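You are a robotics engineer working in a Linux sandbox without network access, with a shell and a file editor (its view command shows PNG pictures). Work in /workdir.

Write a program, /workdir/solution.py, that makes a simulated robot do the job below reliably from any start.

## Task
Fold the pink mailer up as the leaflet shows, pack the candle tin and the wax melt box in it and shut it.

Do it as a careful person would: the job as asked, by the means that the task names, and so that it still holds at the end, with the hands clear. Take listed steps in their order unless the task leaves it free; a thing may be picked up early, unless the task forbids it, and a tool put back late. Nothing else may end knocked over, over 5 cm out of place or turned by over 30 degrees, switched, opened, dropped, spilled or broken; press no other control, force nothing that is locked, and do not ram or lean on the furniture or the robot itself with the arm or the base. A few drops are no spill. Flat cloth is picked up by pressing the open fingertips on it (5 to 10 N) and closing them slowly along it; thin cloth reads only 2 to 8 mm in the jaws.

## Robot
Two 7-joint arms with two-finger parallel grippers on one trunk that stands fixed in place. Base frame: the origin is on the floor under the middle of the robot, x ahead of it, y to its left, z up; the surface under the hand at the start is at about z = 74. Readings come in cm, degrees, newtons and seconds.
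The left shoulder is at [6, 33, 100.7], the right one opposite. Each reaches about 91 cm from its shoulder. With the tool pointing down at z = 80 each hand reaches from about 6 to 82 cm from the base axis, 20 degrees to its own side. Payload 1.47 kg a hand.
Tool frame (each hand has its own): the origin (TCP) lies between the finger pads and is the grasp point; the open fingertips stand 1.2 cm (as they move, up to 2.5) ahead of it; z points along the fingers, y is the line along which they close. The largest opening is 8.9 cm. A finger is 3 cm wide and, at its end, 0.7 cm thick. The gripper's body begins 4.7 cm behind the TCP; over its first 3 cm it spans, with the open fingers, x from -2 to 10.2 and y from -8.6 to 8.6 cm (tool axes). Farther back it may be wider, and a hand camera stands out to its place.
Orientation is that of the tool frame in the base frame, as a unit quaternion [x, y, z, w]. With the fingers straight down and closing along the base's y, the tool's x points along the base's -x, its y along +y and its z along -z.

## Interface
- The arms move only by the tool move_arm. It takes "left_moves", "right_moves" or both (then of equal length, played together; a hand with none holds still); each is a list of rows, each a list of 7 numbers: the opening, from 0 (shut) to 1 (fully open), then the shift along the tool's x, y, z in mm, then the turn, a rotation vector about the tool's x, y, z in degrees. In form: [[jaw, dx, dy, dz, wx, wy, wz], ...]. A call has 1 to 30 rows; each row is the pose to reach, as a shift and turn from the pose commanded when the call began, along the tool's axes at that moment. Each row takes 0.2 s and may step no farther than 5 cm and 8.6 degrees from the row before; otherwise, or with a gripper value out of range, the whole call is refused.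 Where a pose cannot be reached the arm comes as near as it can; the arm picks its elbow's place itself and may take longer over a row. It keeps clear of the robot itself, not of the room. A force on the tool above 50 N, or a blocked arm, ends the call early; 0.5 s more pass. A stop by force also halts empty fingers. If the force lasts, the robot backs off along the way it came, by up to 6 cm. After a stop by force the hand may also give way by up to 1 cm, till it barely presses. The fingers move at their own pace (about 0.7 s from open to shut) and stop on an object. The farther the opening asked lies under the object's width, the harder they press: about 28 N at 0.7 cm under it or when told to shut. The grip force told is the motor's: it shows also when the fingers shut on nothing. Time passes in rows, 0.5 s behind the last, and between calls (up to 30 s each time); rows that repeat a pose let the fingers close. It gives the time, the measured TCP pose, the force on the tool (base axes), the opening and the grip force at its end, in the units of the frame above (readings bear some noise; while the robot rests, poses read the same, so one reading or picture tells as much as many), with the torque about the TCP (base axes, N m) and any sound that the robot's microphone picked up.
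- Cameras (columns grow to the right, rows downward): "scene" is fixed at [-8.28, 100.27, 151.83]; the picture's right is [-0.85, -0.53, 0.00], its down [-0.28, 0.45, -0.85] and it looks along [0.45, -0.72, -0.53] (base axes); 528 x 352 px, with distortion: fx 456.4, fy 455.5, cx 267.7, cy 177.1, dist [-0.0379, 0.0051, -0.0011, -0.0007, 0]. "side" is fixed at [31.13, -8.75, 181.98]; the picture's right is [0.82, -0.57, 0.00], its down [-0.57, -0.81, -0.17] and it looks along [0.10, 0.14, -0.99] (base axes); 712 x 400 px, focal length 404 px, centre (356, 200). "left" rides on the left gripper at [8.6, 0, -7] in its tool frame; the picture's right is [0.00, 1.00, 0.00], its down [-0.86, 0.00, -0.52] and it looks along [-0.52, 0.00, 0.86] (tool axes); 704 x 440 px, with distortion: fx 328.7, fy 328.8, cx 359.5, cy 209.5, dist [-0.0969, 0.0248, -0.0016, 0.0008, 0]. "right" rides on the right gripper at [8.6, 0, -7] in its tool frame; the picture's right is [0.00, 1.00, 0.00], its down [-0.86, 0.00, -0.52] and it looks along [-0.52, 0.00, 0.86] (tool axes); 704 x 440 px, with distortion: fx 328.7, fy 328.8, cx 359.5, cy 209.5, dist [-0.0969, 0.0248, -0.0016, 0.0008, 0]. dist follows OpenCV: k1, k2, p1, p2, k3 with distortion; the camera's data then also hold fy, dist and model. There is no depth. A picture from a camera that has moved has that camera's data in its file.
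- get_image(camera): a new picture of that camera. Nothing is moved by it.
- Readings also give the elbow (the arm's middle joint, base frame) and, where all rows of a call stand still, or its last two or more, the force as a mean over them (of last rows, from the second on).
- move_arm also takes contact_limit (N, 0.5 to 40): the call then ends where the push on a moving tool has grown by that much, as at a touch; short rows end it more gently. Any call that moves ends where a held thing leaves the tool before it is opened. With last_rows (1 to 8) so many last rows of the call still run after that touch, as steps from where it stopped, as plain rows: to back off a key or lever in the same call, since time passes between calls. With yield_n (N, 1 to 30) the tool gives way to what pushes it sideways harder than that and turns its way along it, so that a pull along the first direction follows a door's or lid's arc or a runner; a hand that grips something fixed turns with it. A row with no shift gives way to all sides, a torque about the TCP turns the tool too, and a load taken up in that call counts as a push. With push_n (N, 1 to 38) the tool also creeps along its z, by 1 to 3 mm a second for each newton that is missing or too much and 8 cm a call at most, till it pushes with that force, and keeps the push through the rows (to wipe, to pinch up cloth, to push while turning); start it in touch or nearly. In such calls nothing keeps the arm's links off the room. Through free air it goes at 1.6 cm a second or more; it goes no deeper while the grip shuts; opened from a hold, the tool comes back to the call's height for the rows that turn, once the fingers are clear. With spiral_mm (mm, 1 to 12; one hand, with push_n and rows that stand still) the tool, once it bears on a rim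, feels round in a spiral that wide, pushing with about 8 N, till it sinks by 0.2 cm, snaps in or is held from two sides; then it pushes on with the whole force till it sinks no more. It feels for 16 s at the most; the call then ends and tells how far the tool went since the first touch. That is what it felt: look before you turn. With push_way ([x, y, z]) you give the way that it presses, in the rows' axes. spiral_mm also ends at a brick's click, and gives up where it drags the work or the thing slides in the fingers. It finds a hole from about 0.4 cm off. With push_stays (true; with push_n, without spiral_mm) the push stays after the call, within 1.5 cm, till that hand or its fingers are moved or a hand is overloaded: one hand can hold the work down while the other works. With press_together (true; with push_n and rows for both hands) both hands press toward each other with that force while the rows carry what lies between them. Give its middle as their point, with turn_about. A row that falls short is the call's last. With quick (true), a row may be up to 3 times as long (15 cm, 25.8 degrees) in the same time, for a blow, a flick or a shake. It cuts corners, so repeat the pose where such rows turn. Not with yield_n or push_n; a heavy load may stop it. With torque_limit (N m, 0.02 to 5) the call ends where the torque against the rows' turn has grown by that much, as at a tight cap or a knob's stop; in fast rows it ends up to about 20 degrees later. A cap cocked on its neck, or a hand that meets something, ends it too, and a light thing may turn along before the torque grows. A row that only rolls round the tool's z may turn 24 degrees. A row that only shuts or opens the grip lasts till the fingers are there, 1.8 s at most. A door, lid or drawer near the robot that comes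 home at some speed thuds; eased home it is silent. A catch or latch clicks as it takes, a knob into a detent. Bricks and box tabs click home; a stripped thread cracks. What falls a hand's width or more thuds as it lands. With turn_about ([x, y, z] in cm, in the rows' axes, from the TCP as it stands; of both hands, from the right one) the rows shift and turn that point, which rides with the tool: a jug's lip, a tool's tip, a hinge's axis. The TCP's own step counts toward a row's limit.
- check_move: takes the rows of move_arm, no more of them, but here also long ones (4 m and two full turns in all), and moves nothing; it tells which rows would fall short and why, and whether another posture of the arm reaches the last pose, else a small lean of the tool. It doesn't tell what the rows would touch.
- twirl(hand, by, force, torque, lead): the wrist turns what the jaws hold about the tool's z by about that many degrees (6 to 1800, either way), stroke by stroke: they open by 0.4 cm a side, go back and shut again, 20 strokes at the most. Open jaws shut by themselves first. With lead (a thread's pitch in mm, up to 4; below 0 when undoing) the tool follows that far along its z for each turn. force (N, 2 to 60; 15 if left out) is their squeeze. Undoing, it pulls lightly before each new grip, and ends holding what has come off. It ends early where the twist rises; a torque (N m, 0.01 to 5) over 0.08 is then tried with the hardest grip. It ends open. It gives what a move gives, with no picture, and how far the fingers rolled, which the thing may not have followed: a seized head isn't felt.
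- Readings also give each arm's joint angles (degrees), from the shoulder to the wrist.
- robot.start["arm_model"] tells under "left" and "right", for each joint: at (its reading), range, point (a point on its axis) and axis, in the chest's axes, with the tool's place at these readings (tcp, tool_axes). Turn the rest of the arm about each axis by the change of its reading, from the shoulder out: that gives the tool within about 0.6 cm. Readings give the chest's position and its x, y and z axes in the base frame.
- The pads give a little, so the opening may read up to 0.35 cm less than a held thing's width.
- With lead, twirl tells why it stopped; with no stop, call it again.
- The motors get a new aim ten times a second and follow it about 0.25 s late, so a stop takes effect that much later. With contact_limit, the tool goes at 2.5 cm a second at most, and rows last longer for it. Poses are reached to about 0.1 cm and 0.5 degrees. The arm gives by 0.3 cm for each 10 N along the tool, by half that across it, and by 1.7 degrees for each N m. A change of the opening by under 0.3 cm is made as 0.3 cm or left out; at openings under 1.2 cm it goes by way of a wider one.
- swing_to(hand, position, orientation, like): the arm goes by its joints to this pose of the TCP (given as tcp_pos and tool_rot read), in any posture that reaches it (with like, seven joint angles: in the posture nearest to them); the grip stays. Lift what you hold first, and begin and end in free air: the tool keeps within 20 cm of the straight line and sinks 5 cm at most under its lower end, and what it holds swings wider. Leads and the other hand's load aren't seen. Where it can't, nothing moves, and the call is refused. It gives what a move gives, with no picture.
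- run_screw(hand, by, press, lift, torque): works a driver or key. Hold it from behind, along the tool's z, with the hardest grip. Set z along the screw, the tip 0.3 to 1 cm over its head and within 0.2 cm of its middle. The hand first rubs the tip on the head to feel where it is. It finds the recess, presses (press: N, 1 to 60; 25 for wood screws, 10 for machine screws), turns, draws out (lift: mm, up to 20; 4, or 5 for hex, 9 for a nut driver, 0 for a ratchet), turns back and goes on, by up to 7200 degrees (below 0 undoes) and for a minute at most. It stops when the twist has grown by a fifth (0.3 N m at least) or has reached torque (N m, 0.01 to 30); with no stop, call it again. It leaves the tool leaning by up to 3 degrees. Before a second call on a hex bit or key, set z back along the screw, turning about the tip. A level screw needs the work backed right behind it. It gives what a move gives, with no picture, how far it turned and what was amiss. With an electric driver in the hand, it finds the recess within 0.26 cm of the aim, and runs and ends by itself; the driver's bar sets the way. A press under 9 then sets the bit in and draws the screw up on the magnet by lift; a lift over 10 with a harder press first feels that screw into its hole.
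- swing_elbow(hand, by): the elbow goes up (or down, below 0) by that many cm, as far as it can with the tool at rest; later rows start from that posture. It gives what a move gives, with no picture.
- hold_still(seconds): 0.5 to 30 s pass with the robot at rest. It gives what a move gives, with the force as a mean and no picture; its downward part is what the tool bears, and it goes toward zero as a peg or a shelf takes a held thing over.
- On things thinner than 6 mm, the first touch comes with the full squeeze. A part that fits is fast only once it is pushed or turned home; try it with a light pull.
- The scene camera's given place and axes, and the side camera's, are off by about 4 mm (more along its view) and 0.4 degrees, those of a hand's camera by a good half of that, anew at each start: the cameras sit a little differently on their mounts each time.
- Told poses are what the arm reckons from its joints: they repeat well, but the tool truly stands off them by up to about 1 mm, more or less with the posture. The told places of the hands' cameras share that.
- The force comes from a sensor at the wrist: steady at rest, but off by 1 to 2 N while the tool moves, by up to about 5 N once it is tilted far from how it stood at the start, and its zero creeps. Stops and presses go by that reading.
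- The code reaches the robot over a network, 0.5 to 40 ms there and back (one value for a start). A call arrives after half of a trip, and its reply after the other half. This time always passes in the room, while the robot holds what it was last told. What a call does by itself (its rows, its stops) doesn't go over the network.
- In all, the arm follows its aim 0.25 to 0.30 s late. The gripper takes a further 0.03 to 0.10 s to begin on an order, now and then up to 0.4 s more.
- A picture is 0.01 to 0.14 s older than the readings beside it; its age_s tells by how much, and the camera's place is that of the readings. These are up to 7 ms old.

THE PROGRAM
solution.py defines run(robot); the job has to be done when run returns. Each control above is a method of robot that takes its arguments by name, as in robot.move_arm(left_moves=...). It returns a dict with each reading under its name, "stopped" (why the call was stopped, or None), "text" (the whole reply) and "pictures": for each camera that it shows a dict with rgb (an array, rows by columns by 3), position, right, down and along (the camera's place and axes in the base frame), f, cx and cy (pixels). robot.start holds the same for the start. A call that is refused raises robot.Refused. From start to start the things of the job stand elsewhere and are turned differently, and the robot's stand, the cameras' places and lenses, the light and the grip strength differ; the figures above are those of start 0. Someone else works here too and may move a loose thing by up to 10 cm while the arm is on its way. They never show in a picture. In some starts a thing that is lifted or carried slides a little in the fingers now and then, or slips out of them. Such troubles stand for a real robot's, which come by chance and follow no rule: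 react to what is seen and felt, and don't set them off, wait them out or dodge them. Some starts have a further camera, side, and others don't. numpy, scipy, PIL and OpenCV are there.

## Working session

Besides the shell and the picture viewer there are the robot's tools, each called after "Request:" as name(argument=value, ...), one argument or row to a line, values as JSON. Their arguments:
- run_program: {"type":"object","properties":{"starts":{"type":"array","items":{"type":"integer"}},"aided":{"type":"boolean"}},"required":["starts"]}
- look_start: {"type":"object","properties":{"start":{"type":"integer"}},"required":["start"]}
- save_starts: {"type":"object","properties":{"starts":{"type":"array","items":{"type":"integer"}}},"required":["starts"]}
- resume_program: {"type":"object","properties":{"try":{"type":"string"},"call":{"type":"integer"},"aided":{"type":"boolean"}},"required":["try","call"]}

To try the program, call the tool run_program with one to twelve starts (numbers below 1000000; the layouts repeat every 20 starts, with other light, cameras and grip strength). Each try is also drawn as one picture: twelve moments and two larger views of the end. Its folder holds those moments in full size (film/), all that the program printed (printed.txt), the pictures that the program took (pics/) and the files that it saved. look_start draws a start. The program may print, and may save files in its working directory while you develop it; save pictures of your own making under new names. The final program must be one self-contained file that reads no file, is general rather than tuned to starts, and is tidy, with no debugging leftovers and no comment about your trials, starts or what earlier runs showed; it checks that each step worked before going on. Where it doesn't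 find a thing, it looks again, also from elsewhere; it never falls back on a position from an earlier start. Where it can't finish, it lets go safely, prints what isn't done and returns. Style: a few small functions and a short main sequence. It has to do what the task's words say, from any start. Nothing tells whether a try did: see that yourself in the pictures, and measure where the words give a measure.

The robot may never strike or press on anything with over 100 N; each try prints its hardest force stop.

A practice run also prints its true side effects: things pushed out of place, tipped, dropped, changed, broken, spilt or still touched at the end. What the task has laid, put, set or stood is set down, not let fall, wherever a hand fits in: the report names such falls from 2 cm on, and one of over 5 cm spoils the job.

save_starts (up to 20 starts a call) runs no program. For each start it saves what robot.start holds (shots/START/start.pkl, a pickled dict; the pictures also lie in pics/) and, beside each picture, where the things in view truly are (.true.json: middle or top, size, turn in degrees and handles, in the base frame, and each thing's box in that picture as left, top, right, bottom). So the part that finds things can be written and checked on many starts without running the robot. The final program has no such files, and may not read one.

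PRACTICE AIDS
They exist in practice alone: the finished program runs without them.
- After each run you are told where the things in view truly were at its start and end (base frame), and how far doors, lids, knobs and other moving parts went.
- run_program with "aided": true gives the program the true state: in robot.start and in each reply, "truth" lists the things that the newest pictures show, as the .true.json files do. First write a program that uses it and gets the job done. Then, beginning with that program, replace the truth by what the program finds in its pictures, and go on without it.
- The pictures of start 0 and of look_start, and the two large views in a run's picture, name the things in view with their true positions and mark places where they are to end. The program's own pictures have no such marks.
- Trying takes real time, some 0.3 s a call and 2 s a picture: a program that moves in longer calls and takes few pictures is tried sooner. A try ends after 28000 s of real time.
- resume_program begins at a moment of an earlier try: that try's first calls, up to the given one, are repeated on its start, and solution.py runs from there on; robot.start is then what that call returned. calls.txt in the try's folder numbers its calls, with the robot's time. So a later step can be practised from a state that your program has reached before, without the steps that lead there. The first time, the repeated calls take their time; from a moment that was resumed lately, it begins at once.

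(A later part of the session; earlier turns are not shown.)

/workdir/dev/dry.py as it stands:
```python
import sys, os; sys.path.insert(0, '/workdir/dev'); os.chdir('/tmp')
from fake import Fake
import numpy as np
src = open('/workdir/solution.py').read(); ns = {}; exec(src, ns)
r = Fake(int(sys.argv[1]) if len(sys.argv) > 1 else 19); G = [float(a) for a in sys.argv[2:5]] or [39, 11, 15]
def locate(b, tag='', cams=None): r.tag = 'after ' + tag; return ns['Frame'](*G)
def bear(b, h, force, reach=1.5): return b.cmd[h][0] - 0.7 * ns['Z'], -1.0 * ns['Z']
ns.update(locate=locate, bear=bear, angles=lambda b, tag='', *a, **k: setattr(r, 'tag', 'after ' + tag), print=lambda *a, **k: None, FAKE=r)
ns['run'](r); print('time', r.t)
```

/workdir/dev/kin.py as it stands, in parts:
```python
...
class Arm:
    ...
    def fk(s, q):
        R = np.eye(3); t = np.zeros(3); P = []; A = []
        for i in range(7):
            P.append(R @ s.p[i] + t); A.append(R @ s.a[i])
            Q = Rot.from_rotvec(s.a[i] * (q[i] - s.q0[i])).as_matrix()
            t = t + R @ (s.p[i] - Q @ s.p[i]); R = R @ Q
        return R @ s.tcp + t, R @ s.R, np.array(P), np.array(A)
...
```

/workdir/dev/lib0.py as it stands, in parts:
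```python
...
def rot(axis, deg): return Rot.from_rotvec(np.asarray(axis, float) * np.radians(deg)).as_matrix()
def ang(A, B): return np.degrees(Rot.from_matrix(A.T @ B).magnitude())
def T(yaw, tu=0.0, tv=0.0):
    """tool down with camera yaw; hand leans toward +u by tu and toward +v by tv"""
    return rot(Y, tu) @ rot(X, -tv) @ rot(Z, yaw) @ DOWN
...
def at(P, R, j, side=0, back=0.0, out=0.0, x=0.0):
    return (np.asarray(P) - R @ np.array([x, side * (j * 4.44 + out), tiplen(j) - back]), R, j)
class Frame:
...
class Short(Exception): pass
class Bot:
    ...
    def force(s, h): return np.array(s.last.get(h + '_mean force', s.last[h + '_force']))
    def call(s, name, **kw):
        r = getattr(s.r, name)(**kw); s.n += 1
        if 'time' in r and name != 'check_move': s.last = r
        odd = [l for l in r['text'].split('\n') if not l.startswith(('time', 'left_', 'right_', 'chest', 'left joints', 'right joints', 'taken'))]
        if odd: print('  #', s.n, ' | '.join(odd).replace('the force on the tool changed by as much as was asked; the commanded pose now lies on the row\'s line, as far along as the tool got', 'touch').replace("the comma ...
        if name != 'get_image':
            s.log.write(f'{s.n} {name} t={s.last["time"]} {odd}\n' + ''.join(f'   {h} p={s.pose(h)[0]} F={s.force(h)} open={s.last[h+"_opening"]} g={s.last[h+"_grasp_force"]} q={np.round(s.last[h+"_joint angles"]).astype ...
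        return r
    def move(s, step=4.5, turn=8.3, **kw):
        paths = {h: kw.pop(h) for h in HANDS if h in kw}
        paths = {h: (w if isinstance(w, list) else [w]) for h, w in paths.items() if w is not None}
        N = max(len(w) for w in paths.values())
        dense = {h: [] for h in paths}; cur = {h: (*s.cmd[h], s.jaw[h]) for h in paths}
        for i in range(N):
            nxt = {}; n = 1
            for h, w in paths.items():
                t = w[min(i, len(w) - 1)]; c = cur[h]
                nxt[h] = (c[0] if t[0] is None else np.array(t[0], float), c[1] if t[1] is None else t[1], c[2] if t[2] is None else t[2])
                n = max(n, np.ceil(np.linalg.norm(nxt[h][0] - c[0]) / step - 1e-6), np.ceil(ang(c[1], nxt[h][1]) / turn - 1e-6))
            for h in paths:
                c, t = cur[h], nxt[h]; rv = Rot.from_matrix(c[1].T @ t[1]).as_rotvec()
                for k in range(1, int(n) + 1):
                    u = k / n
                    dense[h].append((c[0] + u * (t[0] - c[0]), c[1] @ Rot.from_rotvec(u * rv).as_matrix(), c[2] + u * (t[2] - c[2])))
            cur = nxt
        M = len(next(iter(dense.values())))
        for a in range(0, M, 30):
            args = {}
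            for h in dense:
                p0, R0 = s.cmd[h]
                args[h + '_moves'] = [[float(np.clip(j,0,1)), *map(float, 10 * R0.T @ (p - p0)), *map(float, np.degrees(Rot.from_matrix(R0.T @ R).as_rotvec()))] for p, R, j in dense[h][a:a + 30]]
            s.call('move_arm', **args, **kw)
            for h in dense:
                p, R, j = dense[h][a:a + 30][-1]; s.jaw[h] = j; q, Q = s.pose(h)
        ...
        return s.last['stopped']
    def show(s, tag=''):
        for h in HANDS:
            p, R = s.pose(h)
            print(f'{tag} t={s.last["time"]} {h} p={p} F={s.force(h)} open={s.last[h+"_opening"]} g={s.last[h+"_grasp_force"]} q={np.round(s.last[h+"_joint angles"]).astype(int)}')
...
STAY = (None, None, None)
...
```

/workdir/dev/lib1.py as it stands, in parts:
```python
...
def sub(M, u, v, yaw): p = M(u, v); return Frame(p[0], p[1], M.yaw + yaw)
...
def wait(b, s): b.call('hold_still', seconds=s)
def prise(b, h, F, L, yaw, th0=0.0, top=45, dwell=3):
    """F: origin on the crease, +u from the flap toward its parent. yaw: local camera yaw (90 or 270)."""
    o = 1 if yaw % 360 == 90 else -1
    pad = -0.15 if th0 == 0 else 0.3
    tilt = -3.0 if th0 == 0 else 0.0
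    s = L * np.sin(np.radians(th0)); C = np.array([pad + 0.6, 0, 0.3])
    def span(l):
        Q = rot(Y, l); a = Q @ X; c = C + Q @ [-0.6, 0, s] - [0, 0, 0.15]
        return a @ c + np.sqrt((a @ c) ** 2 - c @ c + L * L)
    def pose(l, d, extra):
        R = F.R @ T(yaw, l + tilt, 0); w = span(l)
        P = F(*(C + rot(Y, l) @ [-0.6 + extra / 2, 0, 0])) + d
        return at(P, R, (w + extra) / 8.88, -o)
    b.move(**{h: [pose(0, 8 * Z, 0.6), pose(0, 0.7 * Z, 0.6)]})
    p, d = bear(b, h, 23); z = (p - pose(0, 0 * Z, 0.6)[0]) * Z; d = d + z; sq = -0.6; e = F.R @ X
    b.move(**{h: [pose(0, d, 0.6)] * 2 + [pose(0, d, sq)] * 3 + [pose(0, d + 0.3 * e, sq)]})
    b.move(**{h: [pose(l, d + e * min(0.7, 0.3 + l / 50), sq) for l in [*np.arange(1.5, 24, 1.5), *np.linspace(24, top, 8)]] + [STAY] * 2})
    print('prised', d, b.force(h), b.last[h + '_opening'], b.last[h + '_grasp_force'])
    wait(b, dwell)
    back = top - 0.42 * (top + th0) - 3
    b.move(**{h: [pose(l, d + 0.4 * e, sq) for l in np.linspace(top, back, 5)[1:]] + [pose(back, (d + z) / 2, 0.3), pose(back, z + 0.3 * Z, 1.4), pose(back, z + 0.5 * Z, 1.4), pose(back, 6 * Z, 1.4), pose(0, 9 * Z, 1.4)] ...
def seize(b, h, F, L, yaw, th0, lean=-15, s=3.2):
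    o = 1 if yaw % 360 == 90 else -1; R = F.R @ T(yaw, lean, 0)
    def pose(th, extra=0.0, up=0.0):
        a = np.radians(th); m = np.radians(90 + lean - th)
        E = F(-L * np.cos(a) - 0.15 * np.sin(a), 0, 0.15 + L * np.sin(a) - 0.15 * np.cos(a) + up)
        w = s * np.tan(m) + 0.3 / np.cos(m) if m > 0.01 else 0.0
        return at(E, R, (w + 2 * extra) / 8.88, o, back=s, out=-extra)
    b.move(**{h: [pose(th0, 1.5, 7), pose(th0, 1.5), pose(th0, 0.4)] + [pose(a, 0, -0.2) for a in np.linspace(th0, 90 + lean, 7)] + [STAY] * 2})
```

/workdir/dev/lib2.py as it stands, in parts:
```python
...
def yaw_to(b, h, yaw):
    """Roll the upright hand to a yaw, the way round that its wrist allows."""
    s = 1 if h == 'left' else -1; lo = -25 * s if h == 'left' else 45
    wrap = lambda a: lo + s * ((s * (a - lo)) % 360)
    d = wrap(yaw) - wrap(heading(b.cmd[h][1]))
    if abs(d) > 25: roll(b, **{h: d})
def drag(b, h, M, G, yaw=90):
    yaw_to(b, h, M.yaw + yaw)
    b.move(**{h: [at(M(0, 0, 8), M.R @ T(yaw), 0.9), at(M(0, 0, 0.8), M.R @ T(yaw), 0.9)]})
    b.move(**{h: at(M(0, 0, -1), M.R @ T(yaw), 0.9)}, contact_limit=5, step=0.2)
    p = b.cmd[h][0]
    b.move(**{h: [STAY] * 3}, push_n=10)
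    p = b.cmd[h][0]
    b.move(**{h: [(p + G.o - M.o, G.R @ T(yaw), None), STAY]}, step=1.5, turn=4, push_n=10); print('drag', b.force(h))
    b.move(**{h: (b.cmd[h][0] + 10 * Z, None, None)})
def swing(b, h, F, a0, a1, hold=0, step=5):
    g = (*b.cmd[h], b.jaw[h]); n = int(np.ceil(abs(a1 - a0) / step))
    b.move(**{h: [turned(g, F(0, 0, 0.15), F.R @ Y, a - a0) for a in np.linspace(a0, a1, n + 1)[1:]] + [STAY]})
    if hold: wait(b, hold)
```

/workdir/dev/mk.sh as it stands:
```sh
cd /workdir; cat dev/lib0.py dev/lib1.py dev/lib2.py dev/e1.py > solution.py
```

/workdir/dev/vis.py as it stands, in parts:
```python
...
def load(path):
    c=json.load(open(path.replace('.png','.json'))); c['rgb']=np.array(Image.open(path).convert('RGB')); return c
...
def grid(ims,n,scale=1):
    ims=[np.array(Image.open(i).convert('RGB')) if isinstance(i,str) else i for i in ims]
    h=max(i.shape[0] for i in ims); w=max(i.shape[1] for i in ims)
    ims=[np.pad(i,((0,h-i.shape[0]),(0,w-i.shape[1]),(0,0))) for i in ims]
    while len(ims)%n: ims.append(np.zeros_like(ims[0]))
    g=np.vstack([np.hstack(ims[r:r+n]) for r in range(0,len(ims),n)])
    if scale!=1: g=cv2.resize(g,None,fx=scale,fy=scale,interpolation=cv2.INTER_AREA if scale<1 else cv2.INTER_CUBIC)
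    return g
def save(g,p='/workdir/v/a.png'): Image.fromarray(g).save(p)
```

```bash
cd /workdir
python3 - <<'E'
s=open('dev/lib0.py').read()
old=s[s.index("        M = len(next(iter(dense.values())))"):s.index("    def show(s")]
new='''        M = len(next(iter(dense.values()))); a = 0; s.slipped = False
        while a < M:
            args = {}
            for h in dense:
                p0, R0 = s.cmd[h]
                args[h + '_moves'] = [[float(np.clip(j,0,1)), *map(float, 10 * R0.T @ (p - p0)), *map(float, np.degrees(Rot.from_matrix(R0.T @ R).as_rotvec()))] for p, R, j in dense[h][a:a + 30]]
            s.call('move_arm', **args, **kw); why = s.last['stopped']
            for h in dense:
                p, R, j = dense[h][a:a + 30][-1]; s.jaw[h] = j; q, Q = s.pose(h)
                e, re, f = np.linalg.norm(q - p), ang(R, Q), np.linalg.norm(s.force(h))
                free = f < 2.5 and (e > 0.15 or re > 0.7)
                s.cmd[h] = (q, Q) if why or free or 'push_n' in kw else (p, R)
                if not why and (e > 1.0 + 0.1 * f or re > 4) and 'push_n' not in kw:
                    s.show(); raise Short(f'{h} err {q-p} {re:.1f}')
            if why and 'held thing' in why and not watch:
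                import re as _re
                k = a + int(_re.search(r'row (\\d+)', s.last['text']).group(1)) - 1
                for h in dense: s.jaw[h] = dense[h][k][2]
                return s.move(step=step, turn=turn, **{h: dense[h][k:] for h in dense}, **kw)
            if why: break
            a += 30
        return s.last['stopped']
'''
s=s.replace(old,new).replace("def move(s, step=4.5, turn=8.3, **kw):","def move(s, step=4.5, turn=8.3, watch=False, **kw):")
open('dev/lib0.py','w').write(s)
s=open('dev/lib1.py').read()
old=s[s.index("def prise("):s.index("def seize(")]
new='''def moment(b, h): return np.array(b.last[h + '_moment'])
def prise(b, h, F, L, yaw, th0=0.0, top=45, dwell=1, force=22):
    """F: origin on the crease, +u from the flap toward its parent. yaw: local camera yaw (90 or 270)."""
    o = 1 if yaw % 360 == 90 else -1; e = F.R @ X
    pad = 0.0 if th0 == 0 else 0.3
    s = L * np.sin(np.radians(th0)); C = np.array([pad + 0.6, 0, 0.3]); tilt = -1.8 if th0 == 0 else 0.0
    def span(l):
        Q = rot(Y, l); a = Q @ X; c = C + Q @ [-0.6, 0, s] - [0, 0, 0.15]
        return a @ c + np.sqrt((a @ c) ** 2 - c @ c + L * L)
    def pose(l, d, extra):
        R = F.R @ T(yaw, l + tilt, 0); w = span(l)
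        P = F(*(C + rot(Y, l) @ [-0.6 + min(extra, 0) / 2, 0, 0])) + d
        return at(P, R, (w + extra) / 8.88, -o)
    b.move(**{h: [pose(0, 8 * Z, 0.4), pose(0, 0.6 * Z, 0.4), STAY]}); f0, m0 = b.force(h), moment(b, h)
    b.move(**{h: pose(0, -1 * Z, 0.4)}, contact_limit=4, step=0.2)
    z = (b.cmd[h][0] - pose(0, 0 * Z, 0.4)[0]) * Z; f1 = b.force(h) - f0; d = z - 0.45 * Z
    b.move(**{h: [pose(0, d, 0.4)] * 3}); f, m = b.force(h) - f0, moment(b, h) - m0
    k = np.clip((f[2] - f1[2]) / 0.45, 10, 40); d = d - (force - f[2]) / k * Z + np.array([f[0], f[1], 0]) / max(f[2], 5) * force / 30
    lever = ((F.R.T @ m)[1] + 0.02 * (f @ e)) / max(f[2], 5) / 0.035
    if th0 == 0: dt = np.clip((lever + 0.25) * 0.7, -0.7, 1.0); tilt += dt; d = d - 0.06 * dt * Z
    print(f'  bear z={z[2]:.2f} k={k:.0f} f={F.R.T @ f} lever={lever:.2f} tilt={tilt:.1f}'); sq = -0.6
    b.move(**{h: [pose(0, d, 0.4)] * 2 + [pose(0, d, sq)] * 3 + [pose(0, d + 0.2 * e, sq)]})
    print('  squeezed', F.R.T @ b.force(h), (F.R.T @ moment(b, h))[1], b.last[h + '_opening'], b.last[h + '_grasp_force'])
    why = b.move(**{h: [pose(l, d + e * min(0.7, 0.2 + l / 50), sq) for l in [*np.arange(1.5, 24, 1.5), *np.linspace(24, top, 8)]] + [STAY] * (2 + 5 * dwell)}, watch=True)
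    print('  prised', F.R.T @ b.force(h), b.last[h + '_opening'], b.last[h + '_grasp_force'])
    if why:
        b.move(**{h: [(b.cmd[h][0] + 3 * Z, None, 0.95), pose(0, 9 * Z, 1.4)]}); return False
    back = top - 0.42 * (top + th0) - 3
    b.move(**{h: [pose(l, d + 0.4 * e, sq) for l in np.linspace(top, back, 5)[1:]] + [pose(back, (d + z) / 2, 0.3), pose(back, z + 0.3 * Z, 1.4), pose(back, z + 0.5 * Z, 1.4), pose(back, 6 * Z, 1.4), pose(0, 9 * Z, 1.4)]})
    return True
'''
open('dev/lib1.py','w').write(s.replace(old,new))
s=open('dev/lib2.py').read()
old=s[s.index("def drag("):s.index("def swing(")]
new='''def drag(b, h, M, G, yaw=90):
    yaw_to(b, h, M.yaw + yaw)
    b.move(**{h: [at(M(0, 0, 8), M.R @ T(yaw), 0.9), at(M(0, 0, 0.8), M.R @ T(yaw), 0.9)]})
    b.move(**{h: at(M(0, 0, -1), M.R @ T(yaw), 0.9)}, contact_limit=5, step=0.2)
    b.move(**{h: [STAY] * 3}, push_n=12)
    p = b.cmd[h][0]; d = G.o - M.o; d = d * (1 + 0.8 / max(np.linalg.norm(d), 1.5)); a = G.yaw - M.yaw; a += np.clip(a, -2, 2)
    b.move(**{h: [(p + d, rot(Z, a) @ M.R @ T(yaw), None), STAY]}, step=1.5, turn=4, push_n=12); print('drag', b.force(h))
    b.move(**{h: (b.cmd[h][0] + 10 * Z, None, None)})
'''
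open('dev/lib2.py','w').write(s.replace(old,new))
E
cat > dev/e1.py <<'E'
def run(robot):
    b = Bot(robot); G = Frame(39, 11, 15)
    M = locate(b, 'start')
    if M.o[1] < 10: G = Frame(38, 9, 15)
    drag(b, 'left', M, G); M = locate(b, 'dragged')
    F = sub(M, 0, 16.91, -90); yaw_to(b, 'left', M.yaw); prise(b, 'left', F, 6.74, 90)
    b.move(left=(M(0, 25, 25), None, None)); M = locate(b, 'L inner')
    F = sub(M, 0, -16.91, 90); prise(b, 'right', F, 6.74, 270)
    b.move(right=(M(0, -30, 25), None, None)); M = locate(b, 'R inner')
    F = sub(M, 23.51, 0, 180); yaw_to(b, 'left', M.yaw + 90); prise(b, 'left', F, 6.24, 270); M = locate(b, 'tuck')
    F = sub(M, -5.65, 3.5, 0); prise(b, 'left', F, 6.85, 90); M = locate(b, 'front')
    F = sub(M, -5.65, 3.5, 0); seize(b, 'left', F, 6.85, 90, 19); M = locate(b, 'seized'); print(b.last['left_opening'])
    F = sub(M, -5.65, 0, 0)
    swing(b, 'left', F, 75, 130); locate(b, '130')
    swing(b, 'left', F, 130, 140); locate(b, '140')
    swing(b, 'left', F, 140, 146, 7); locate(b, '146')
    swing(b, 'left', F, 146, 85); locate(b, '85')
    b.move(left=[(None, None, 0.4)] * 2 + [(b.cmd['left'][0] + 10 * Z, None, 0.4)]); locate(b, 'rel')
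E
sh dev/mk.sh; python3 dev/dry.py
```

```text
Traceback (most recent call last):
  File "/workdir/dev/dry.py", line 9, in <module>
    ns['run'](r); print('time', r.t)
    ~~~~~~~~~^^^
  File "<string>", line 190, in run
  File "<string>", line 137, in prise
  File "<string>", line 124, in moment
KeyError: 'left_moment'
```

Request:
run_program(
  starts=[19,7],
  aided=true,
)

```text
start 19: the program ran to its end; ended at 98 s after 54 calls; force stops 2, the hardest at 50 N; side effects: none; picture: runs/030_start19/film.png
truly, at the start (base frame, cm): pink mailer middle [42.1, 11.2, 74.1], turned -82.0 degrees; candle tin middle [33.5, -20.5, 75.3], turned -38.0 degrees; pink mailer inside top [42.5, 11.2, 74.3], turned -82.0 degrees; wax melt box middle [53.2, -18.7, 75.0], turned -15.0 degrees; grooved post middle [48.7, -44.0, 80.8], turned -90.0 degrees; lantern roof middle [59.9, -38.0, 76.7], turned -90.0 degrees; grooved post middle [44.2, -44.0, 80.8], turned -90.0 degrees; grooved post middle [39.7, -44.0, 80.8], turned -90.0 degrees; pink mailer left outer wall middle [40.3, 23.8, 74.1], turned to -0.0 degrees (shut 90.0, open 0.0); red pillar candle middle [35.9, -34.0, 77.5], turned 90.0 degrees; pink mailer left wall top middle [39.8, 27.6, 74.1], turned to 0.0 degrees (shut 90.0, open 0.0); pink mailer left back ear middle [49.4, 23.8, 74.1], turned to 0.0 degrees (shut 90.0, open 0.0); pink mailer left front ear middle [31.6, 21.3, 74.1], turned to -0.0 degrees (shut 90.0, open 0.0); pink mailer left inner wall middle [39.2, 31.3, 74.1], turned to 0.0 degrees (shut 90.0, open 0.0); pink mailer back wall middle [51.2, 12.5, 74.1], turned to -0.0 degrees (shut 90.0, open 0.0); post holder middle [41.9, -44.0, 75.2], turned -90.0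 degrees
truly, at the end (base frame, cm): pink mailer middle [42.2, 11.0, 74.2], turned -77.0 degrees; candle tin middle [33.5, -20.5, 75.3], turned -38.0 degrees; pink mailer inside top [42.5, 11.1, 74.3], turned -77.0 degrees; wax melt box middle [53.2, -18.7, 75.0], turned -15.0 degrees; pink mailer front wall middle [33.3, 9.0, 74.2], turned to -0.2 degrees (shut 90.0, open 0.0); pink mailer left front ear middle [30.9, 20.2, 74.2], turned to 0.4 degrees (shut 90.0, open 0.0); pink mailer left outer wall middle [39.3, 23.5, 74.2], turned to 0.1 degrees (shut 90.0, open 0.0); pink mailer right front ear middle [36.0, -2.2, 74.2], turned to 0.2 degrees (shut 90.0, open 0.0); pink mailer left wall top middle [38.5, 27.2, 74.2], turned to -0.8 degrees (shut 90.0, open 0.0); pink mailer left inner wall middle [37.7, 30.7, 75.2], turned to 17.9 degrees (shut 90.0, open 0.0); pink mailer right outer wall middle [45.0, -1.5, 74.2], turned to 0.1 degrees (shut 90.0, open 0.0); pink mailer back wall middle [51.0, 13.0, 74.2], turned to 0.1 degrees (shut 90.0, open 0.0); pink mailer left back ear middle [48.3, 24.2, 74.2], turned to 0.1 degrees (shut 90.0, open 0.0); pink mailer right inner wall middle [46.7, -8.7, 75.0], turned to 15.7 degrees (shut 90.0, open 0.0); pink mailer right wall top middle [45.8, -5.2, 74.2], turned to -0.9 degrees (shut 90.0, open 0.0); red pillar candle middle [35.9, -34.0, 77.5], turned 90.0 degrees
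truly, parts that move: pink mailer left outer wall turns from 90 (shut) to 0 (open) degrees: -0 at the start, -0.1 to 0.2 on the way, 0.1 at the end; pink mailer left wall top turns from 90 (shut) to 0 (open) degrees: 0 at the start, -1.1 to 1.5 on the way, -0.8 at the end; pink mailer left back ear turns from 90 (shut) to 0 (open) degrees: 0 at the start, 0 to 0.1 on the way, 0.1 at the end; pink mailer left front ear turns from 90 (shut) to 0 (open) degrees: -0 at the start, -0 to 0.4 on the way, 0.4 at the end; pink mailer left inner wall turns from 90 (shut) to 0 (open) degrees: 0 at the start, 0 to 44.2 on the way, 17.9 at the end; pink mailer back wall turns from 90 (shut) to 0 (open) degrees: -0 at the start, -0 to 0.1 on the way, 0.1 at the end; pink mailer front wall turns from 90 (shut) to 0 (open) degrees: 0 at the start, -0.2 to 0.1 on the way, -0.2 at the end; pink mailer right outer wall turns from 90 (shut) to 0 (open) degrees: -0 at the start, -0.1 to 0.2 on the way, 0.1 at the end
2] -77.0 0 RIW=15.5 RWT=-1.2 TF=15.8 FL [-0.5 -0.4  0.2] FR [ 0.   0.1 -0.1]
  # 35 hardest press of base, trunk or arm so far: 52 N | stops so far: 1
  # 36 hardest press of base, trunk or arm so far: 52 N | stops so far: 1 | stopped in row 5 (left hand): touch
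  # 37 hardest press of base, trunk or arm so far: 52 N | stops so far: 1
  bear z=-0.01 k=21 f=[-0.23  3.57 10.84] lever=-0.06 tilt=-1.7
  # 38 hardest press of base, trunk or arm so far: 52 N | stops so far: 1
  squeezed [-10.76   1.87  24.9 ] 0.11691940819723165 6.69 16.1
  # 39 hardest press of base, trunk or arm so far: 52 N | stops so far: 2, the hardest at 50 N | stopped in row 2 (left hand): the force on the tool passed its limit at 50 N (the readings are from after the 
  prised [0.08 2.14 4.6 ] 6.27 0.9
  # 40 hardest press of base, trunk or arm so far: 52 N | stops so far: 2, the hardest at 50 N
[41] front t=77.7 [40.0, 10.8, 74.2] -77.0 0 LIW=17.9 LWT=-0.9 RIW=15.7 RWT=-1.0 FL [ 0.1  0.2 -0.2] FR [-0.1  0.   0. ]
  # 42 hardest press of base, trunk or arm so far: 52 N | stops so far: 3, the hardest at 50 N | stopped in row 6 (left hand): the force on the tool passed its limit at 50 N (the readings are from after the 
[43] seized t=79.4 [42.1, 11.1, 74.2] -77.0 0 LIW=17.9 LWT=-0.8 RIW=15.7 RWT=-0.9 FL [-0.2  0.2  0.4] FR [ 0.  -0.1 -0.4]
8.83
  # 44 hardest press of base, trunk or arm so far: 52 N | stops so far: 3, the hardest at 50 N
[45] 130 t=82.4 [42.4, 11.1, 74.2] -77.0 0 LIW=17.9 LWT=-0.8 RIW=15.7 RWT=-0.9 FL [ 0.1  0.7 -1.5] FR [-0.1 -0.1 -0.1]
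  # 46 hardest press of base, trunk or arm so far: 52 N | stops so far: 3, the hardest at 50 N
[47] 140 t=83.6 [42.4, 11.1, 74.2] -77.0 0 LIW=17.9 LWT=-0.8 RIW=15.7 RWT=-0.9 FL [ 0.   0.7 -1.5] FR [-0.2  0.2 -0.3]
  # 48 hardest press of base, trunk or arm so far: 52 N | stops so far: 3, the hardest at 50 N
  # 49 hardest press of base, trunk or arm so far: 52 N | stops so far: 3, the hardest at 50 N
[50] 146 t=92.3 [42.4, 11.1, 74.2] -77.0 0 LIW=17.9 LWT=-0.8 RIW=15.7 RWT=-0.9 FL [-0.25  0.9  -1.51] FR [ 0.01  0.33 -0.16]
  # 51 hardest press of base, trunk or arm so far: 52 N | stops so far: 3, the hardest at 50 N
[52] 85 t=95.7 [42.4, 11.1, 74.2] -77.0 0 LIW=17.9 LWT=-0.8 RIW=15.7 RWT=-0.9 FL [0.  0.3 0.1] FR [ 0.   0.2 -0.1]
  # 53 hardest press of base, trunk or arm so far: 52 N | stops so far: 3, the hardest at 50 N
[54] rel t=97.7 [42.2, 11.0, 74.2] -77.0 0 LIW=17.9 LWT=-0.8 RIW=15.7 RWT=-0.9 FL [-0.5  0.5  0.1] FR [-0.3  0.2  0.2]

start 7: the program ran to its end; ended at 106 s after 55 calls; force stops 1, the hardest at 50 N; side effects: none; picture: runs/030_start7/film.png
truly, at the start (base frame, cm): pink mailer middle [34.7, 5.0, 74.1], turned -85.0 degrees; candle tin middle [47.1, -19.7, 75.3], turned -72.0 degrees; pink mailer inside top [35.1, 5.0, 74.3], turned -85.0 degrees; wax melt box middle [33.5, -30.1, 75.0], turned 132.0 degrees; lantern roof middle [59.9, -53.0, 76.7], turned -90.0 degrees; pink mailer back wall middle [43.8, 5.9, 74.1], turned to -0.0 degrees (shut 90.0, open 0.0); pink mailer left back ear middle [42.5, 17.3, 74.1], turned to 0.0 degrees (shut 90.0, open 0.0); pink mailer left outer wall middle [33.5, 17.8, 74.1], turned to -0.0 degrees (shut 90.0, open 0.0); red pillar candle middle [35.9, -49.0, 77.5], turned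 90.0 degrees; grooved post middle [48.6, -59.0, 80.8], turned -90.0 degrees; pink mailer right inner wall middle [36.6, -15.2, 74.1], turned to 0.0 degrees (shut 90.0, open 0.0); pink mailer left wall top middle [33.1, 21.5, 74.1], turned to 0.0 degrees (shut 90.0, open 0.0); pink mailer front wall middle [25.7, 4.2, 74.1], turned to -0.0 degrees (shut 90.0, open 0.0); grooved post middle [44.1, -59.0, 80.8], turned -90.0 degrees; pink mailer lid middle [52.7, 6.7, 74.1], turned to -0.0 degrees (shut 90.0, open 0.0); pink mailer left front ear middle [24.7, 15.6, 74.1], turned to -0.0 degrees (shut 90.0, open 0.0)
truly, at the end (base frame, cm): pink mailer middle [35.8, 6.9, 74.1], turned -84.0 degrees; candle tin middle [47.1, -19.7, 75.3], turned -72.0 degrees; pink mailer inside top [36.2, 6.9, 74.3], turned -84.0 degrees; wax melt box middle [33.5, -30.1, 75.0], turned 132.0 degrees; pink mailer front wall middle [29.4, 6.2, 77.5], turned to 77.2 degrees (shut 90.0, open 0.0); pink mailer left front ear middle [28.2, 17.6, 77.4], turned to -0.1 degrees (shut 90.0, open 0.0); pink mailer left outer wall middle [34.4, 19.6, 74.2], turned to 0.3 degrees (shut 90.0, open 0.0); pink mailer right front ear middle [30.6, -5.3, 77.4], turned to 0.3 degrees (shut 90.0, open 0.0); pink mailer left wall top middle [34.1, 23.3, 74.2], turned to -0.8 degrees (shut 90.0, open 0.0); pink mailer back wall middle [44.8, 7.8, 74.1], turned to 0.0 degrees (shut 90.0, open 0.0); pink mailer left inner wall middle [33.7, 26.9, 75.1], turned to 16.8 degrees (shut 90.0, open 0.0); pink mailer left back ear middle [43.5, 19.2, 74.2], turned to 0.3 degrees (shut 90.0, open 0.0); pink mailer right outer wall middle [37.1, -5.9, 74.2], turned to 0.1 degrees (shut 90.0, open 0.0); pink mailer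 right wall top middle [37.5, -9.6, 74.2], turned to -0.5 degrees (shut 90.0, open 0.0); pink mailer right back ear middle [45.9, -3.7, 74.2], turned to 0.4 degrees (shut 90.0, open 0.0); pink mailer right inner wall middle [37.8, -13.2, 75.2], turned to 18.0 degrees (shut 90.0, open 0.0)
truly, parts that move: pink mailer back wall turns from 90 (shut) to 0 (open) degrees: -0 at the start, -0.4 to 12.8 on the way, 0 at the end; pink mailer left back ear turns from 90 (shut) to 0 (open) degrees: 0 at the start, 0 to 0.3 on the way, 0.3 at the end; pink mailer left outer wall turns from 90 (shut) to 0 (open) degrees: -0 at the start, -0.2 to 0.7 on the way, 0.3 at the end; pink mailer right inner wall turns from 90 (shut) to 0 (open) degrees: 0 at the start, 0 to 43.7 on the way, 18 at the end; pink mailer left wall top turns from 90 (shut) to 0 (open) degrees: 0 at the start, -1.3 to 0.9 on the way, -0.8 at the end; pink mailer front wall turns from 90 (shut) to 0 (open) degrees: -0 at the start, -0 to 131.2 on the way, 77.2 at the end; pink mailer lid turns from 90 (shut) to 0 (open) degrees: -0 at the start, -0.1 to 1.7 on the way, 0 at the end; pink mailer left front ear turns from 90 (shut) to 0 (open) degrees: -0 at the start, -0.1 to 0.2 on the way, -0.1 at the end
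0.1] FR [-0.1 -0.3  0.2]
  # 12 stopped in row 6 (left hand): touch
  bear z=-0.03 k=23 f=[-0.6  -3.19 11.64] lever=-0.00 tilt=-1.6
  squeezed [-9.49 -1.3  20.8 ] -0.11861070450965226 6.56 16.8
  prised [-7.28  2.51 21.72] 6.15 12.8
[18] L inner t=30.1 [36.9, 6.7, 74.2] -84.0 0 LIW=16.7 LWT=-1.3 FL [-0.1 -0.1 -0.5] FR [ 0.2 -0.3 -0.4]
  # 20 stopped in row 5 (right hand): touch
  bear z=-0.08 k=26 f=[-1.59  2.47 12.5 ] lever=-0.04 tilt=-1.7
  squeezed [-8.57  4.53 24.8 ] -0.42524549051832683 6.56 16.3
  prised [-5.46 -2.24 19.21] 6.15 10.9
[26] R inner t=48.1 [36.8, 7.4, 74.2] -84.0 0 LIW=16.7 LWT=-1.3 RIW=18.2 FL [ 0.   0.  -0.2] FR [-0.1  0.   0.1]
  # 29 stopped in row 6 (left hand): touch
  bear z=-0.01 k=12 f=[ 1.77 -0.3   7.1 ] lever=-0.34 tilt=-1.9
  squeezed [-4.76 -0.33 20.1 ] -0.572157007038668 6.05 13.9
  prised [-7.52  1.74 22.46] 5.68 14.8
[34] tuck t=67.2 [36.6, 7.3, 74.2] -84.0 0 RIW=18.2 TF=15.7 FL [-0.2  0.1  0.1] FR [0.1 0.  0.1]
  # 36 stopped in row 5 (left hand): touch
  bear z=0.00 k=14 f=[1.02 1.93 6.53] lever=-1.13 tilt=-2.4
  squeezed [-9.79  0.65 22.4 ] -0.7045388892794756 7.31 22.9
  prised [-9.05 -0.97 22.35] 7.0 22.2
  # 40 stopped in row 4 (left hand): the held thing left the tool; 
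[42] front t=85.2 [38.5, 7.7, 74.2] -84.0 0 FW=15.0 LIW=16.8 LWT=-0.9 RIW=18.0 FL [ 0.2 -0.6 -0.2] FR [ 0.  -0.1 -0.2]
  # 43 stops so far: 1, the hardest at 50 N | stopped in row 6 (left hand): the force on the tool passed its limit at 50 N (the readings are from after the stop); 
[44] seized t=87.1 [38.8, 7.5, 74.2] -84.0 0 FW=20.8 LIW=16.8 LWT=-0.9 RIW=18.0 FL [ 1.1 -1.5  1.7] FR [ 0.1 -0.1  0. ]
6.6
  # 45 stops so far: 1, the hardest at 50 N
[46] 130 t=90.1 [35.8, 7.1, 75.0] -84.0 7 BW=5.0 FW=122.9 LIW=16.8 LWT=-0.9 lid=1.7 FL [ 0.3 -0.1  0.5] FR [ 0.1 -0.1  0.1]
  # 47 stops so far: 1, the hardest at 50 N
[48] 140 t=91.3 [36.1, 7.2, 75.3] -84.0 10 BW=8.1 FW=129.7 LIW=16.8 LWT=-0.9 lid=1.5 FL [ 0.4 -0.6  1.1] FR [ 0.2 -0.1  0. ]
  # 49 stops so far: 1, the hardest at 50 N
  # 50 stops so far: 1, the hardest at 50 N
[51] 146 t=100.0 [36.3, 7.1, 75.4] -84.0 13 BW=12.6 FW=131.2 LIW=16.8 LWT=-0.8 FL [-3.1   1.24 10.63] FR [ 0.25 -0.07  0.05]
  # 52 stops so far: 1, the hardest at 50 N
[53] 85 t=103.4 [35.8, 6.8, 74.2] -84.0 0 FW=85.2 LIW=16.8 LWT=-0.8 FL [-7.9  5.2 33.2] FR [0.1 0.2 0. ]
  # 54 stops so far: 1, the hardest at 50 N
[55] rel t=106.3 [35.8, 6.9, 74.1] -84.0 0 FW=77.2 LIW=16.8 LWT=-0.8 RIW=18.0 FL [-0.1 -0.1  0. ] FR [-0.4  0.3 -0.2]
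```

```bash
cd /workdir; grep -v 'stopped in row . (.*): touch' runs/030_start19/printed.txt | cut -c1-200 | head -28;  grep -A2 -E '^(2[6-9]|3[0-9]|4[0-2]) ' runs/030_start19/log.txt | grep -v right | cut -c1-170 | sed 's/stopped in row/SR/; s/the force on the tool//'
```

```text
[1] start t=0.0 [42.1, 11.2, 74.1] -82.0 0  FL [0. 0. 0.] FR [0. 0. 0.]
drag [ 3.9 -0.3 11.6]
  # 7 stopped in row 3 (left hand): the held thing left the tool; 
[9] dragged t=9.9 [40.0, 11.1, 74.2] -78.0 0  FL [0.2 0.1 0.4] FR [ 0.1  0.2 -0.1]
  bear z=-0.01 k=26 f=[ 0.17 -5.32 14.28] lever=0.06 tilt=-1.6
  squeezed [-8.86  0.15 18.5 ] -0.1698065989299616 6.53 16.4
  prised [-6.4  -0.38 20.28] 6.11 12.0
[18] L inner t=29.0 [39.9, 10.6, 74.2] -78.0 0 LIW=18.0 LWT=-1.1 FL [0.  0.2 0.1] FR [ 0.   0.2 -0.4]
  bear z=0.01 k=17 f=[-0.23  0.23  9.18] lever=-0.05 tilt=-1.7
  squeezed [-8.96  5.1  25.4 ] -0.10498122381481026 6.59 15.9
  prised [ 0.96 -3.94 20.09] 6.21 14.0
  # 24 the right forearm leant on something, up to 53 N | hardest press of base, trunk or arm so far: 52 N | stops so far: 1 | stopped in row 12 (right hand): the arm was blocked (forearm on something
  # 25 hardest press of base, trunk or arm so far: 52 N | stops so far: 1
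[26] R inner t=48.6 [39.4, 10.8, 74.2] -78.0 0 LIW=18.0 LWT=-1.1 RIW=15.4 RWT=-1.5 FL [0.4 0.3 0. ] FR [-0.1  0.  -0.4]
  # 27 hardest press of base, trunk or arm so far: 52 N | stops so far: 1
  # 28 hardest press of base, trunk or arm so far: 52 N | stops so far: 1
  # 30 hardest press of base, trunk or arm so far: 52 N | stops so far: 1
  bear z=0.00 k=13 f=[ 1.08 -0.57  6.68] lever=-1.34 tilt=-2.5
  # 31 hardest press of base, trunk or arm so far: 52 N | stops so far: 1
  squeezed [-4.79 -0.41 18.8 ] -0.5183808857397677 6.05 14.4
  # 32 hardest press of base, trunk or arm so far: 52 N | stops so far: 1
  prised [-7.3   1.27 22.26] 5.6 12.5
  # 33 hardest press of base, trunk or arm so far: 52 N | stops so far: 1
[34] tuck t=67.6 [39.4, 10.7, 74.2] -77.0 0 RIW=15.5 RWT=-1.2 TF=15.8 FL [-0.5 -0.4  0.2] FR [ 0.   0.1 -0.1]
  # 35 hardest press of base, trunk or arm so far: 52 N | stops so far: 1
  # 37 hardest press of base, trunk or arm so far: 52 N | stops so far: 1
  bear z=-0.01 k=21 f=[-0.23  3.57 10.84] lever=-0.06 tilt=-1.7
  # 38 hardest press of base, trunk or arm so far: 52 N | stops so far: 1
27 move_arm t=50.0 ['hardest press of base, trunk or arm so far: 52 N', 'stops so far: 1']
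   left p=[34.85 35.51 98.98] F=[ 0.   0.  -0.1] open=8.03 g=0.1 q=[  1 -38  -6 146  -2  72 -80]
28 move_arm t=53.1 ['hardest press of base, trunk or arm so far: 52 N', 'stops so far: 1']
   left p=[65.67 16.39 76.67] F=[-0.1  0.3 -0.1] open=6.64 g=0.0 q=[ 13  44   3  87  -2  51 -62]
29 move_arm t=54.6 ['hardest press of base, trunk or arm so far: 52 N', 'stops so far: 1', "SR 5 (left hand):  changed by as much as was 
   left p=[65.72 16.4  76.2 ] F=[-0.1  0.2  0.9] open=6.64 g=0.5 q=[ 13  45   3  87  -2  51 -62]
30 move_arm t=55.8 ['hardest press of base, trunk or arm so far: 52 N', 'stops so far: 1']
   left p=[65.77 16.37 76.17] F=[-1.27  0.63  6.58] open=6.72 g=2.6 q=[ 13  45   3  86  -2  50 -62]
31 move_arm t=58.1 ['hardest press of base, trunk or arm so far: 52 N', 'stops so far: 1']
   left p=[66.   16.36 76.31] F=[ 4.6  1.4 18.8] open=6.05 g=14.4 q=[ 13  45   3  86  -2  51 -62]
32 move_arm t=64.7 ['hardest press of base, trunk or arm so far: 52 N', 'stops so far: 1']
   left p=[62.81 15.64 78.21] F=[ 7.4   0.28 22.26] open=5.6 g=12.5 q=[ 70  48 -54 127 -21 -14 -18]
33 move_arm t=67.6 ['hardest press of base, trunk or arm so far: 52 N', 'stops so far: 1']
   left p=[66.1  16.41 84.82] F=[-0.5 -0.4  0.2] open=7.52 g=0.1 q=[ 12  38   4  82  -2  62 -62]
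35 move_arm t=70.6 ['hardest press of base, trunk or arm so far: 52 N', 'stops so far: 1']
   left p=[29.4  12.16 76.59] F=[ 0.1  0.3 -0.1] open=7.2 g=0.1 q=[ 23  -3  19 162  -2  20 -33]
36 move_arm t=72.2 ['hardest press of base, trunk or arm so far: 52 N', 'stops so far: 1', "SR 5 (left hand):  changed by as much as was 
   left p=[29.53 12.06 76.01] F=[-0.5  0.5  1.4] open=7.23 g=0.3 q=[ 23  -2  19 162  -4  19 -32]
37 move_arm t=73.4 ['hardest press of base, trunk or arm so far: 52 N', 'stops so far: 1']
   left p=[29.59 12.07 75.92] F=[-0.93  3.73 10.74] open=7.36 g=4.2 q=[ 23  -1  19 162  -3  18 -32]
38 move_arm t=75.7 ['hardest press of base, trunk or arm so far: 52 N', 'stops so far: 1']
   left p=[29.71 12.   76.09] F=[-10.9  -0.6  24.9] open=6.69 g=16.1 q=[ 22  -1  19 161  -2  19 -33]
39 move_arm t=76.6 ['hardest press of base, trunk or arm so far: 52 N', 'stops so far: 2, the hardest at 50 N', 'SR 2 (left hand):  passe
   left p=[29.97 12.11 76.23] F=[-0.4  2.1  4.6] open=6.27 g=0.9 q=[ 22  -2  19 161  -1  19 -34]
40 move_arm t=77.7 ['hardest press of base, trunk or arm so far: 52 N', 'stops so far: 2, the hardest at 50 N']
   left p=[28.99 11.87 84.48] F=[ 0.1  0.2 -0.2] open=8.35 g=0.1 q=[ 26 -21  18 159   8  40 -40]
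42 move_arm t=79.4 ['hardest press of base, trunk or arm so far: 52 N', 'stops so far: 3, the hardest at 50 N', 'SR 6 (left hand):  passe
   left p=[30.03 12.19 75.85] F=[-0.2  0.2  0.4] open=8.83 g=0.3 q=[ -6  -2  46 162 -45  15   7]
```

View /workdir/runs/030_start19/film.png

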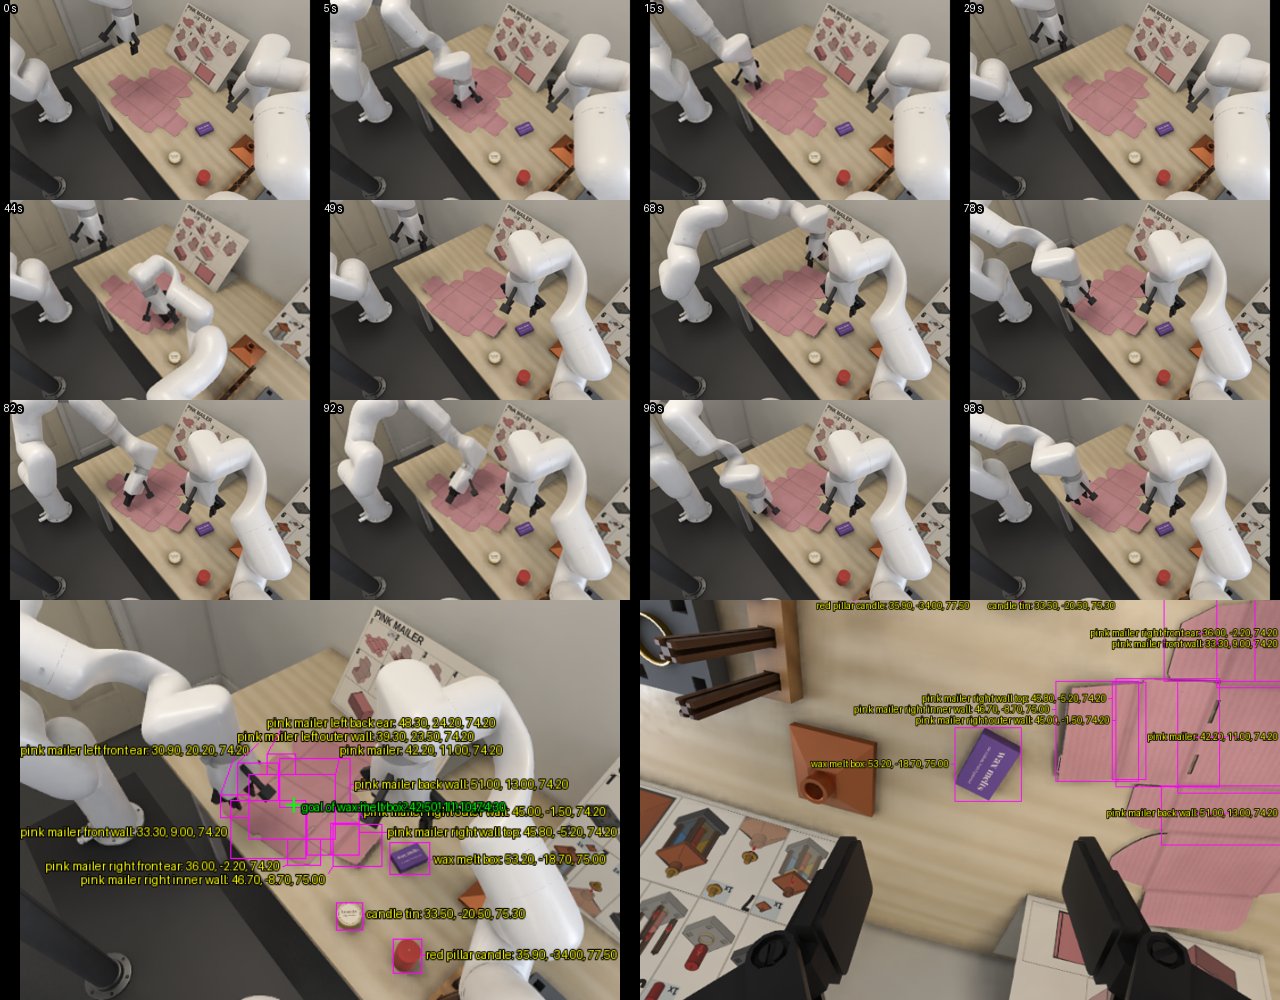

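```bash
cd /workdir; for r in 030_start19 030_start7 028_start19; do echo $r; grep -A2 -E '^(2[0-5]) ' runs/$r/log.txt | grep -v 'left p' | cut -c1-260 | sed 's/stopped in row/SR/; s/the force on the tool//' | grep -v -e '^--' -e '\[\]' -e 'as much as'; done; python3 - <<'E'
import pickle,numpy as np
np.set_printoptions(precision=1,suppress=True,linewidth=150)
S=pickle.load(open('/workdir/shots/19/start.pkl','rb'))
for h in ('left','right'):
    m=S['arm_model'][h]
    for k in m: print(h,k,np.array(m[k]).round(2).tolist())
E
ls runs/030_start19/film
```

```text
030_start19
   right p=[44.09 -9.47 76.06] F=[ 0.  -0.7  1.4] open=7.07 g=0.1 q=[ 143  -45 -112  130  -59   47 -120]
   right p=[44.1  -9.43 75.97] F=[-0.08  0.03  9.08] open=7.2 g=3.2 q=[ 143  -45 -112  130  -59   47 -120]
   right p=[44.13 -9.3  76.12] F=[-3.2 -9.8 25.4] open=6.59 g=15.9 q=[ 144  -45 -112  129  -59   48 -120]
   right p=[43.4  -5.86 78.19] F=[ 3.67  1.73 20.09] open=6.21 g=14.0 q=[175 -89 -90 101 -95 132 -98]
24 move_arm t=47.3 ['the right forearm leant on something, up to 53 N', 'hardest press of base, trunk or arm so far: 52 N', 'stops so far: 1', 'SR 12 (right hand): the arm was blocked (forearm on something outside); the commanded pose is now the me
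   right p=[44.27 -9.64 84.88] F=[ 0.  -0.1 -0.3] open=8.0 g=0.0 q=[ 144  -92  -74  122  -87  113 -106]
25 move_arm t=48.6 ['hardest press of base, trunk or arm so far: 52 N', 'stops so far: 1']
   right p=[ 45.88 -18.89  99.  ] F=[-0.1  0.  -0.4] open=8.0 g=0.0 q=[ 136  -84  -57  116  -74  124 -116]
030_start7
   right p=[ 39.06 -13.74  75.97] F=[ 0.4 -0.7  0.8] open=7.07 g=0.0 q=[ 142  -22 -118  146  -38   29 -130]
   right p=[ 39.11 -13.65  75.88] F=[-2.19 -1.84 12.4 ] open=7.28 g=5.3 q=[ 143  -22 -118  146  -38   29 -128]
   right p=[ 39.17 -13.54  76.05] F=[-3.6 -9.  24.8] open=6.56 g=16.3 q=[ 142  -22 -118  145  -38   29 -129]
   right p=[ 38.81 -10.21  78.22] F=[ 2.8  -5.19 19.21] open=6.15 g=10.9 q=[ 175  -56 -112  112  -65  103  -92]
   right p=[ 39.04 -14.13  84.71] F=[ 0.   0.4 -0.1] open=8.09 g=0.1 q=[ 118  -64  -80  140  -66   75 -109]
   right p=[ 39.96 -23.02  99.05] F=[-0.1  0.   0.1] open=8.09 g=0.0 q=[ 102  -67  -57  132  -50   95 -123]
028_start19
   right p=[44.24 -9.58 76.07] F=[-0.3 -0.2  1. ] open=7.15 g=0.3 q=[ 142  -45 -112  130  -59   47 -121]
   right p=[44.26 -9.63 75.93] F=[-2.58 -2.73 12.16] open=7.36 g=5.7 q=[ 143  -45 -112  130  -59   47 -121]
   right p=[44.33 -9.96 76.19] F=[ 0.  -9.4 23.6] open=6.37 g=12.7 q=[ 142  -45 -112  130  -59   47 -121]
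   right p=[43.58 -6.73 78.24] F=[ 3.53 -5.23 21.01] open=6.08 g=14.2 q=[ 175  -72 -102  102  -81  116  -98]
   right p=[43.58 -6.73 78.24] F=[ 3.45 -5.27 21.09] open=6.08 g=14.5 q=[ 175  -72 -102  102  -81  116  -98]
   right p=[44.17 -9.7  84.67] F=[ 0.   0.  -0.3] open=7.95 g=0.1 q=[ 133  -84  -80  126  -78   92 -111]
left at [38.48, -19.97, -15.69, 124.19, -5.43, 75.11, -154.94]
left range [[-175.0, 175.0], [-116.0, 118.0], [-175.0, 175.0], [-3.0, 181.0], [-175.0, 175.0], [-95.0, 178.0], [-175.0, 175.0]]
left point [[6.0, 33.0, 0.0], [6.0, 33.0, 0.0], [-1.83, 39.23, 27.54], [2.77, 37.38, 29.26], [34.85, 23.17, 27.95], [34.85, 23.17, 27.95], [41.74, 19.94, 18.26]]
left axis [[0.0, 0.0, -1.0], [0.62, 0.78, 0.0], [0.27, -0.21, -0.94], [0.4, 0.91, -0.09], [-0.88, 0.41, 0.26], [0.42, 0.91, -0.0], [-0.0, 0.0, 1.0]]
00_0s.png
01_5s.png
02_15s.png
03_29s.png
04_44s.png
05_49s.png
06_68s.png
07_78s.png
08_82s.png
09_92s.png
10_96s.png
11_98s.pngTraceback (most recent call last):
  File "<stdin>", line 6, in <module>
numpy._core._exceptions._UFuncOutputCastingError: Cannot cast ufunc 'multiply' output from dtype('float64') to dtype('bool') with casting rule 'same_kind'
```

```bash
cd /workdir; python3 - <<'E'
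import sys; sys.path.insert(0,'dev')
import pickle,numpy as np
from kin import *
np.set_printoptions(precision=1,suppress=True,linewidth=150)
a=Arm('right'); print(np.degrees(a.lim).tolist()); print(np.degrees(a.q0)); print(a.a)
for q in ([143,-45,-112,130,-59,47,-120],[175,-89,-90,101,-95,132,-98],[144,-92,-74,122,-87,113,-106],[133,-84,-80,126,-78,92,-111],[136,-84,-57,116,-74,124,-116]):
    t,R,P,A=a.fk(np.radians(q)); print(q,'tcp',t,'elbow',P[3],'wrist',P[4],'z',R[:,2])
E
python3 -c "
import sys; sys.path.insert(0,'dev')
from vis import *
save(grid(['runs/030_start19/film/04_44s.png','runs/030_start19/film/05_49s.png'],2))"
```

```text
[[-175.0, 175.0], [-116.00000000000001, 118.00000000000001], [-175.0, 175.0], [-3.0000000000000004, 181.0], [-175.0, 175.0], [-95.0, 178.0], [-175.0, 175.0]]
[  83.4  -17.9  -49.5  113.9  -13.8   78.3 -141.9]
[[ 0.   0.   1. ]
 [-1.   0.1  0. ]
 [-0.  -0.3  1. ]
 [-0.6  0.8  0.2]
 [ 0.8  0.6 -0.2]
 [-0.6  0.8  0. ]
 [-0.  -0.  -1. ]]
[143, -45, -112, 130, -59, 47, -120] tcp [43.8 -9.3 76. ] elbow [ 26.6 -42.4 120. ] wrist [ 41.5 -17.4 100.4] z [-0.  0. -1.]
[175, -89, -90, 101, -95, 132, -98] tcp [43.3 -6.1 78. ] elbow [ 35.6 -30.3 101.2] wrist [ 39.8   4.5 101.2] z [ 0.1 -0.7 -0.7]
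[144, -92, -74, 122, -87, 113, -106] tcp [ 44.3 -10.   85.2] elbow [ 32.7 -46.2 101.1] wrist [ 42.3 -13.8 110.7] z [ 0.1 -0.2 -1. ]
[133, -84, -80, 126, -78, 92, -111] tcp [44.  -9.9 84.5] elbow [ 29.6 -50.7 104.7] wrist [ 43.  -18.5 108.8] z [-0.  0. -1.]
[136, -84, -57, 116, -74, 124, -116] tcp [ 45.8 -18.8  98.9] elbow [ 29.8 -49.9 106.6] wrist [ 42.6 -22.3 124.3] z [ 0.1 -0.2 -1. ]
```

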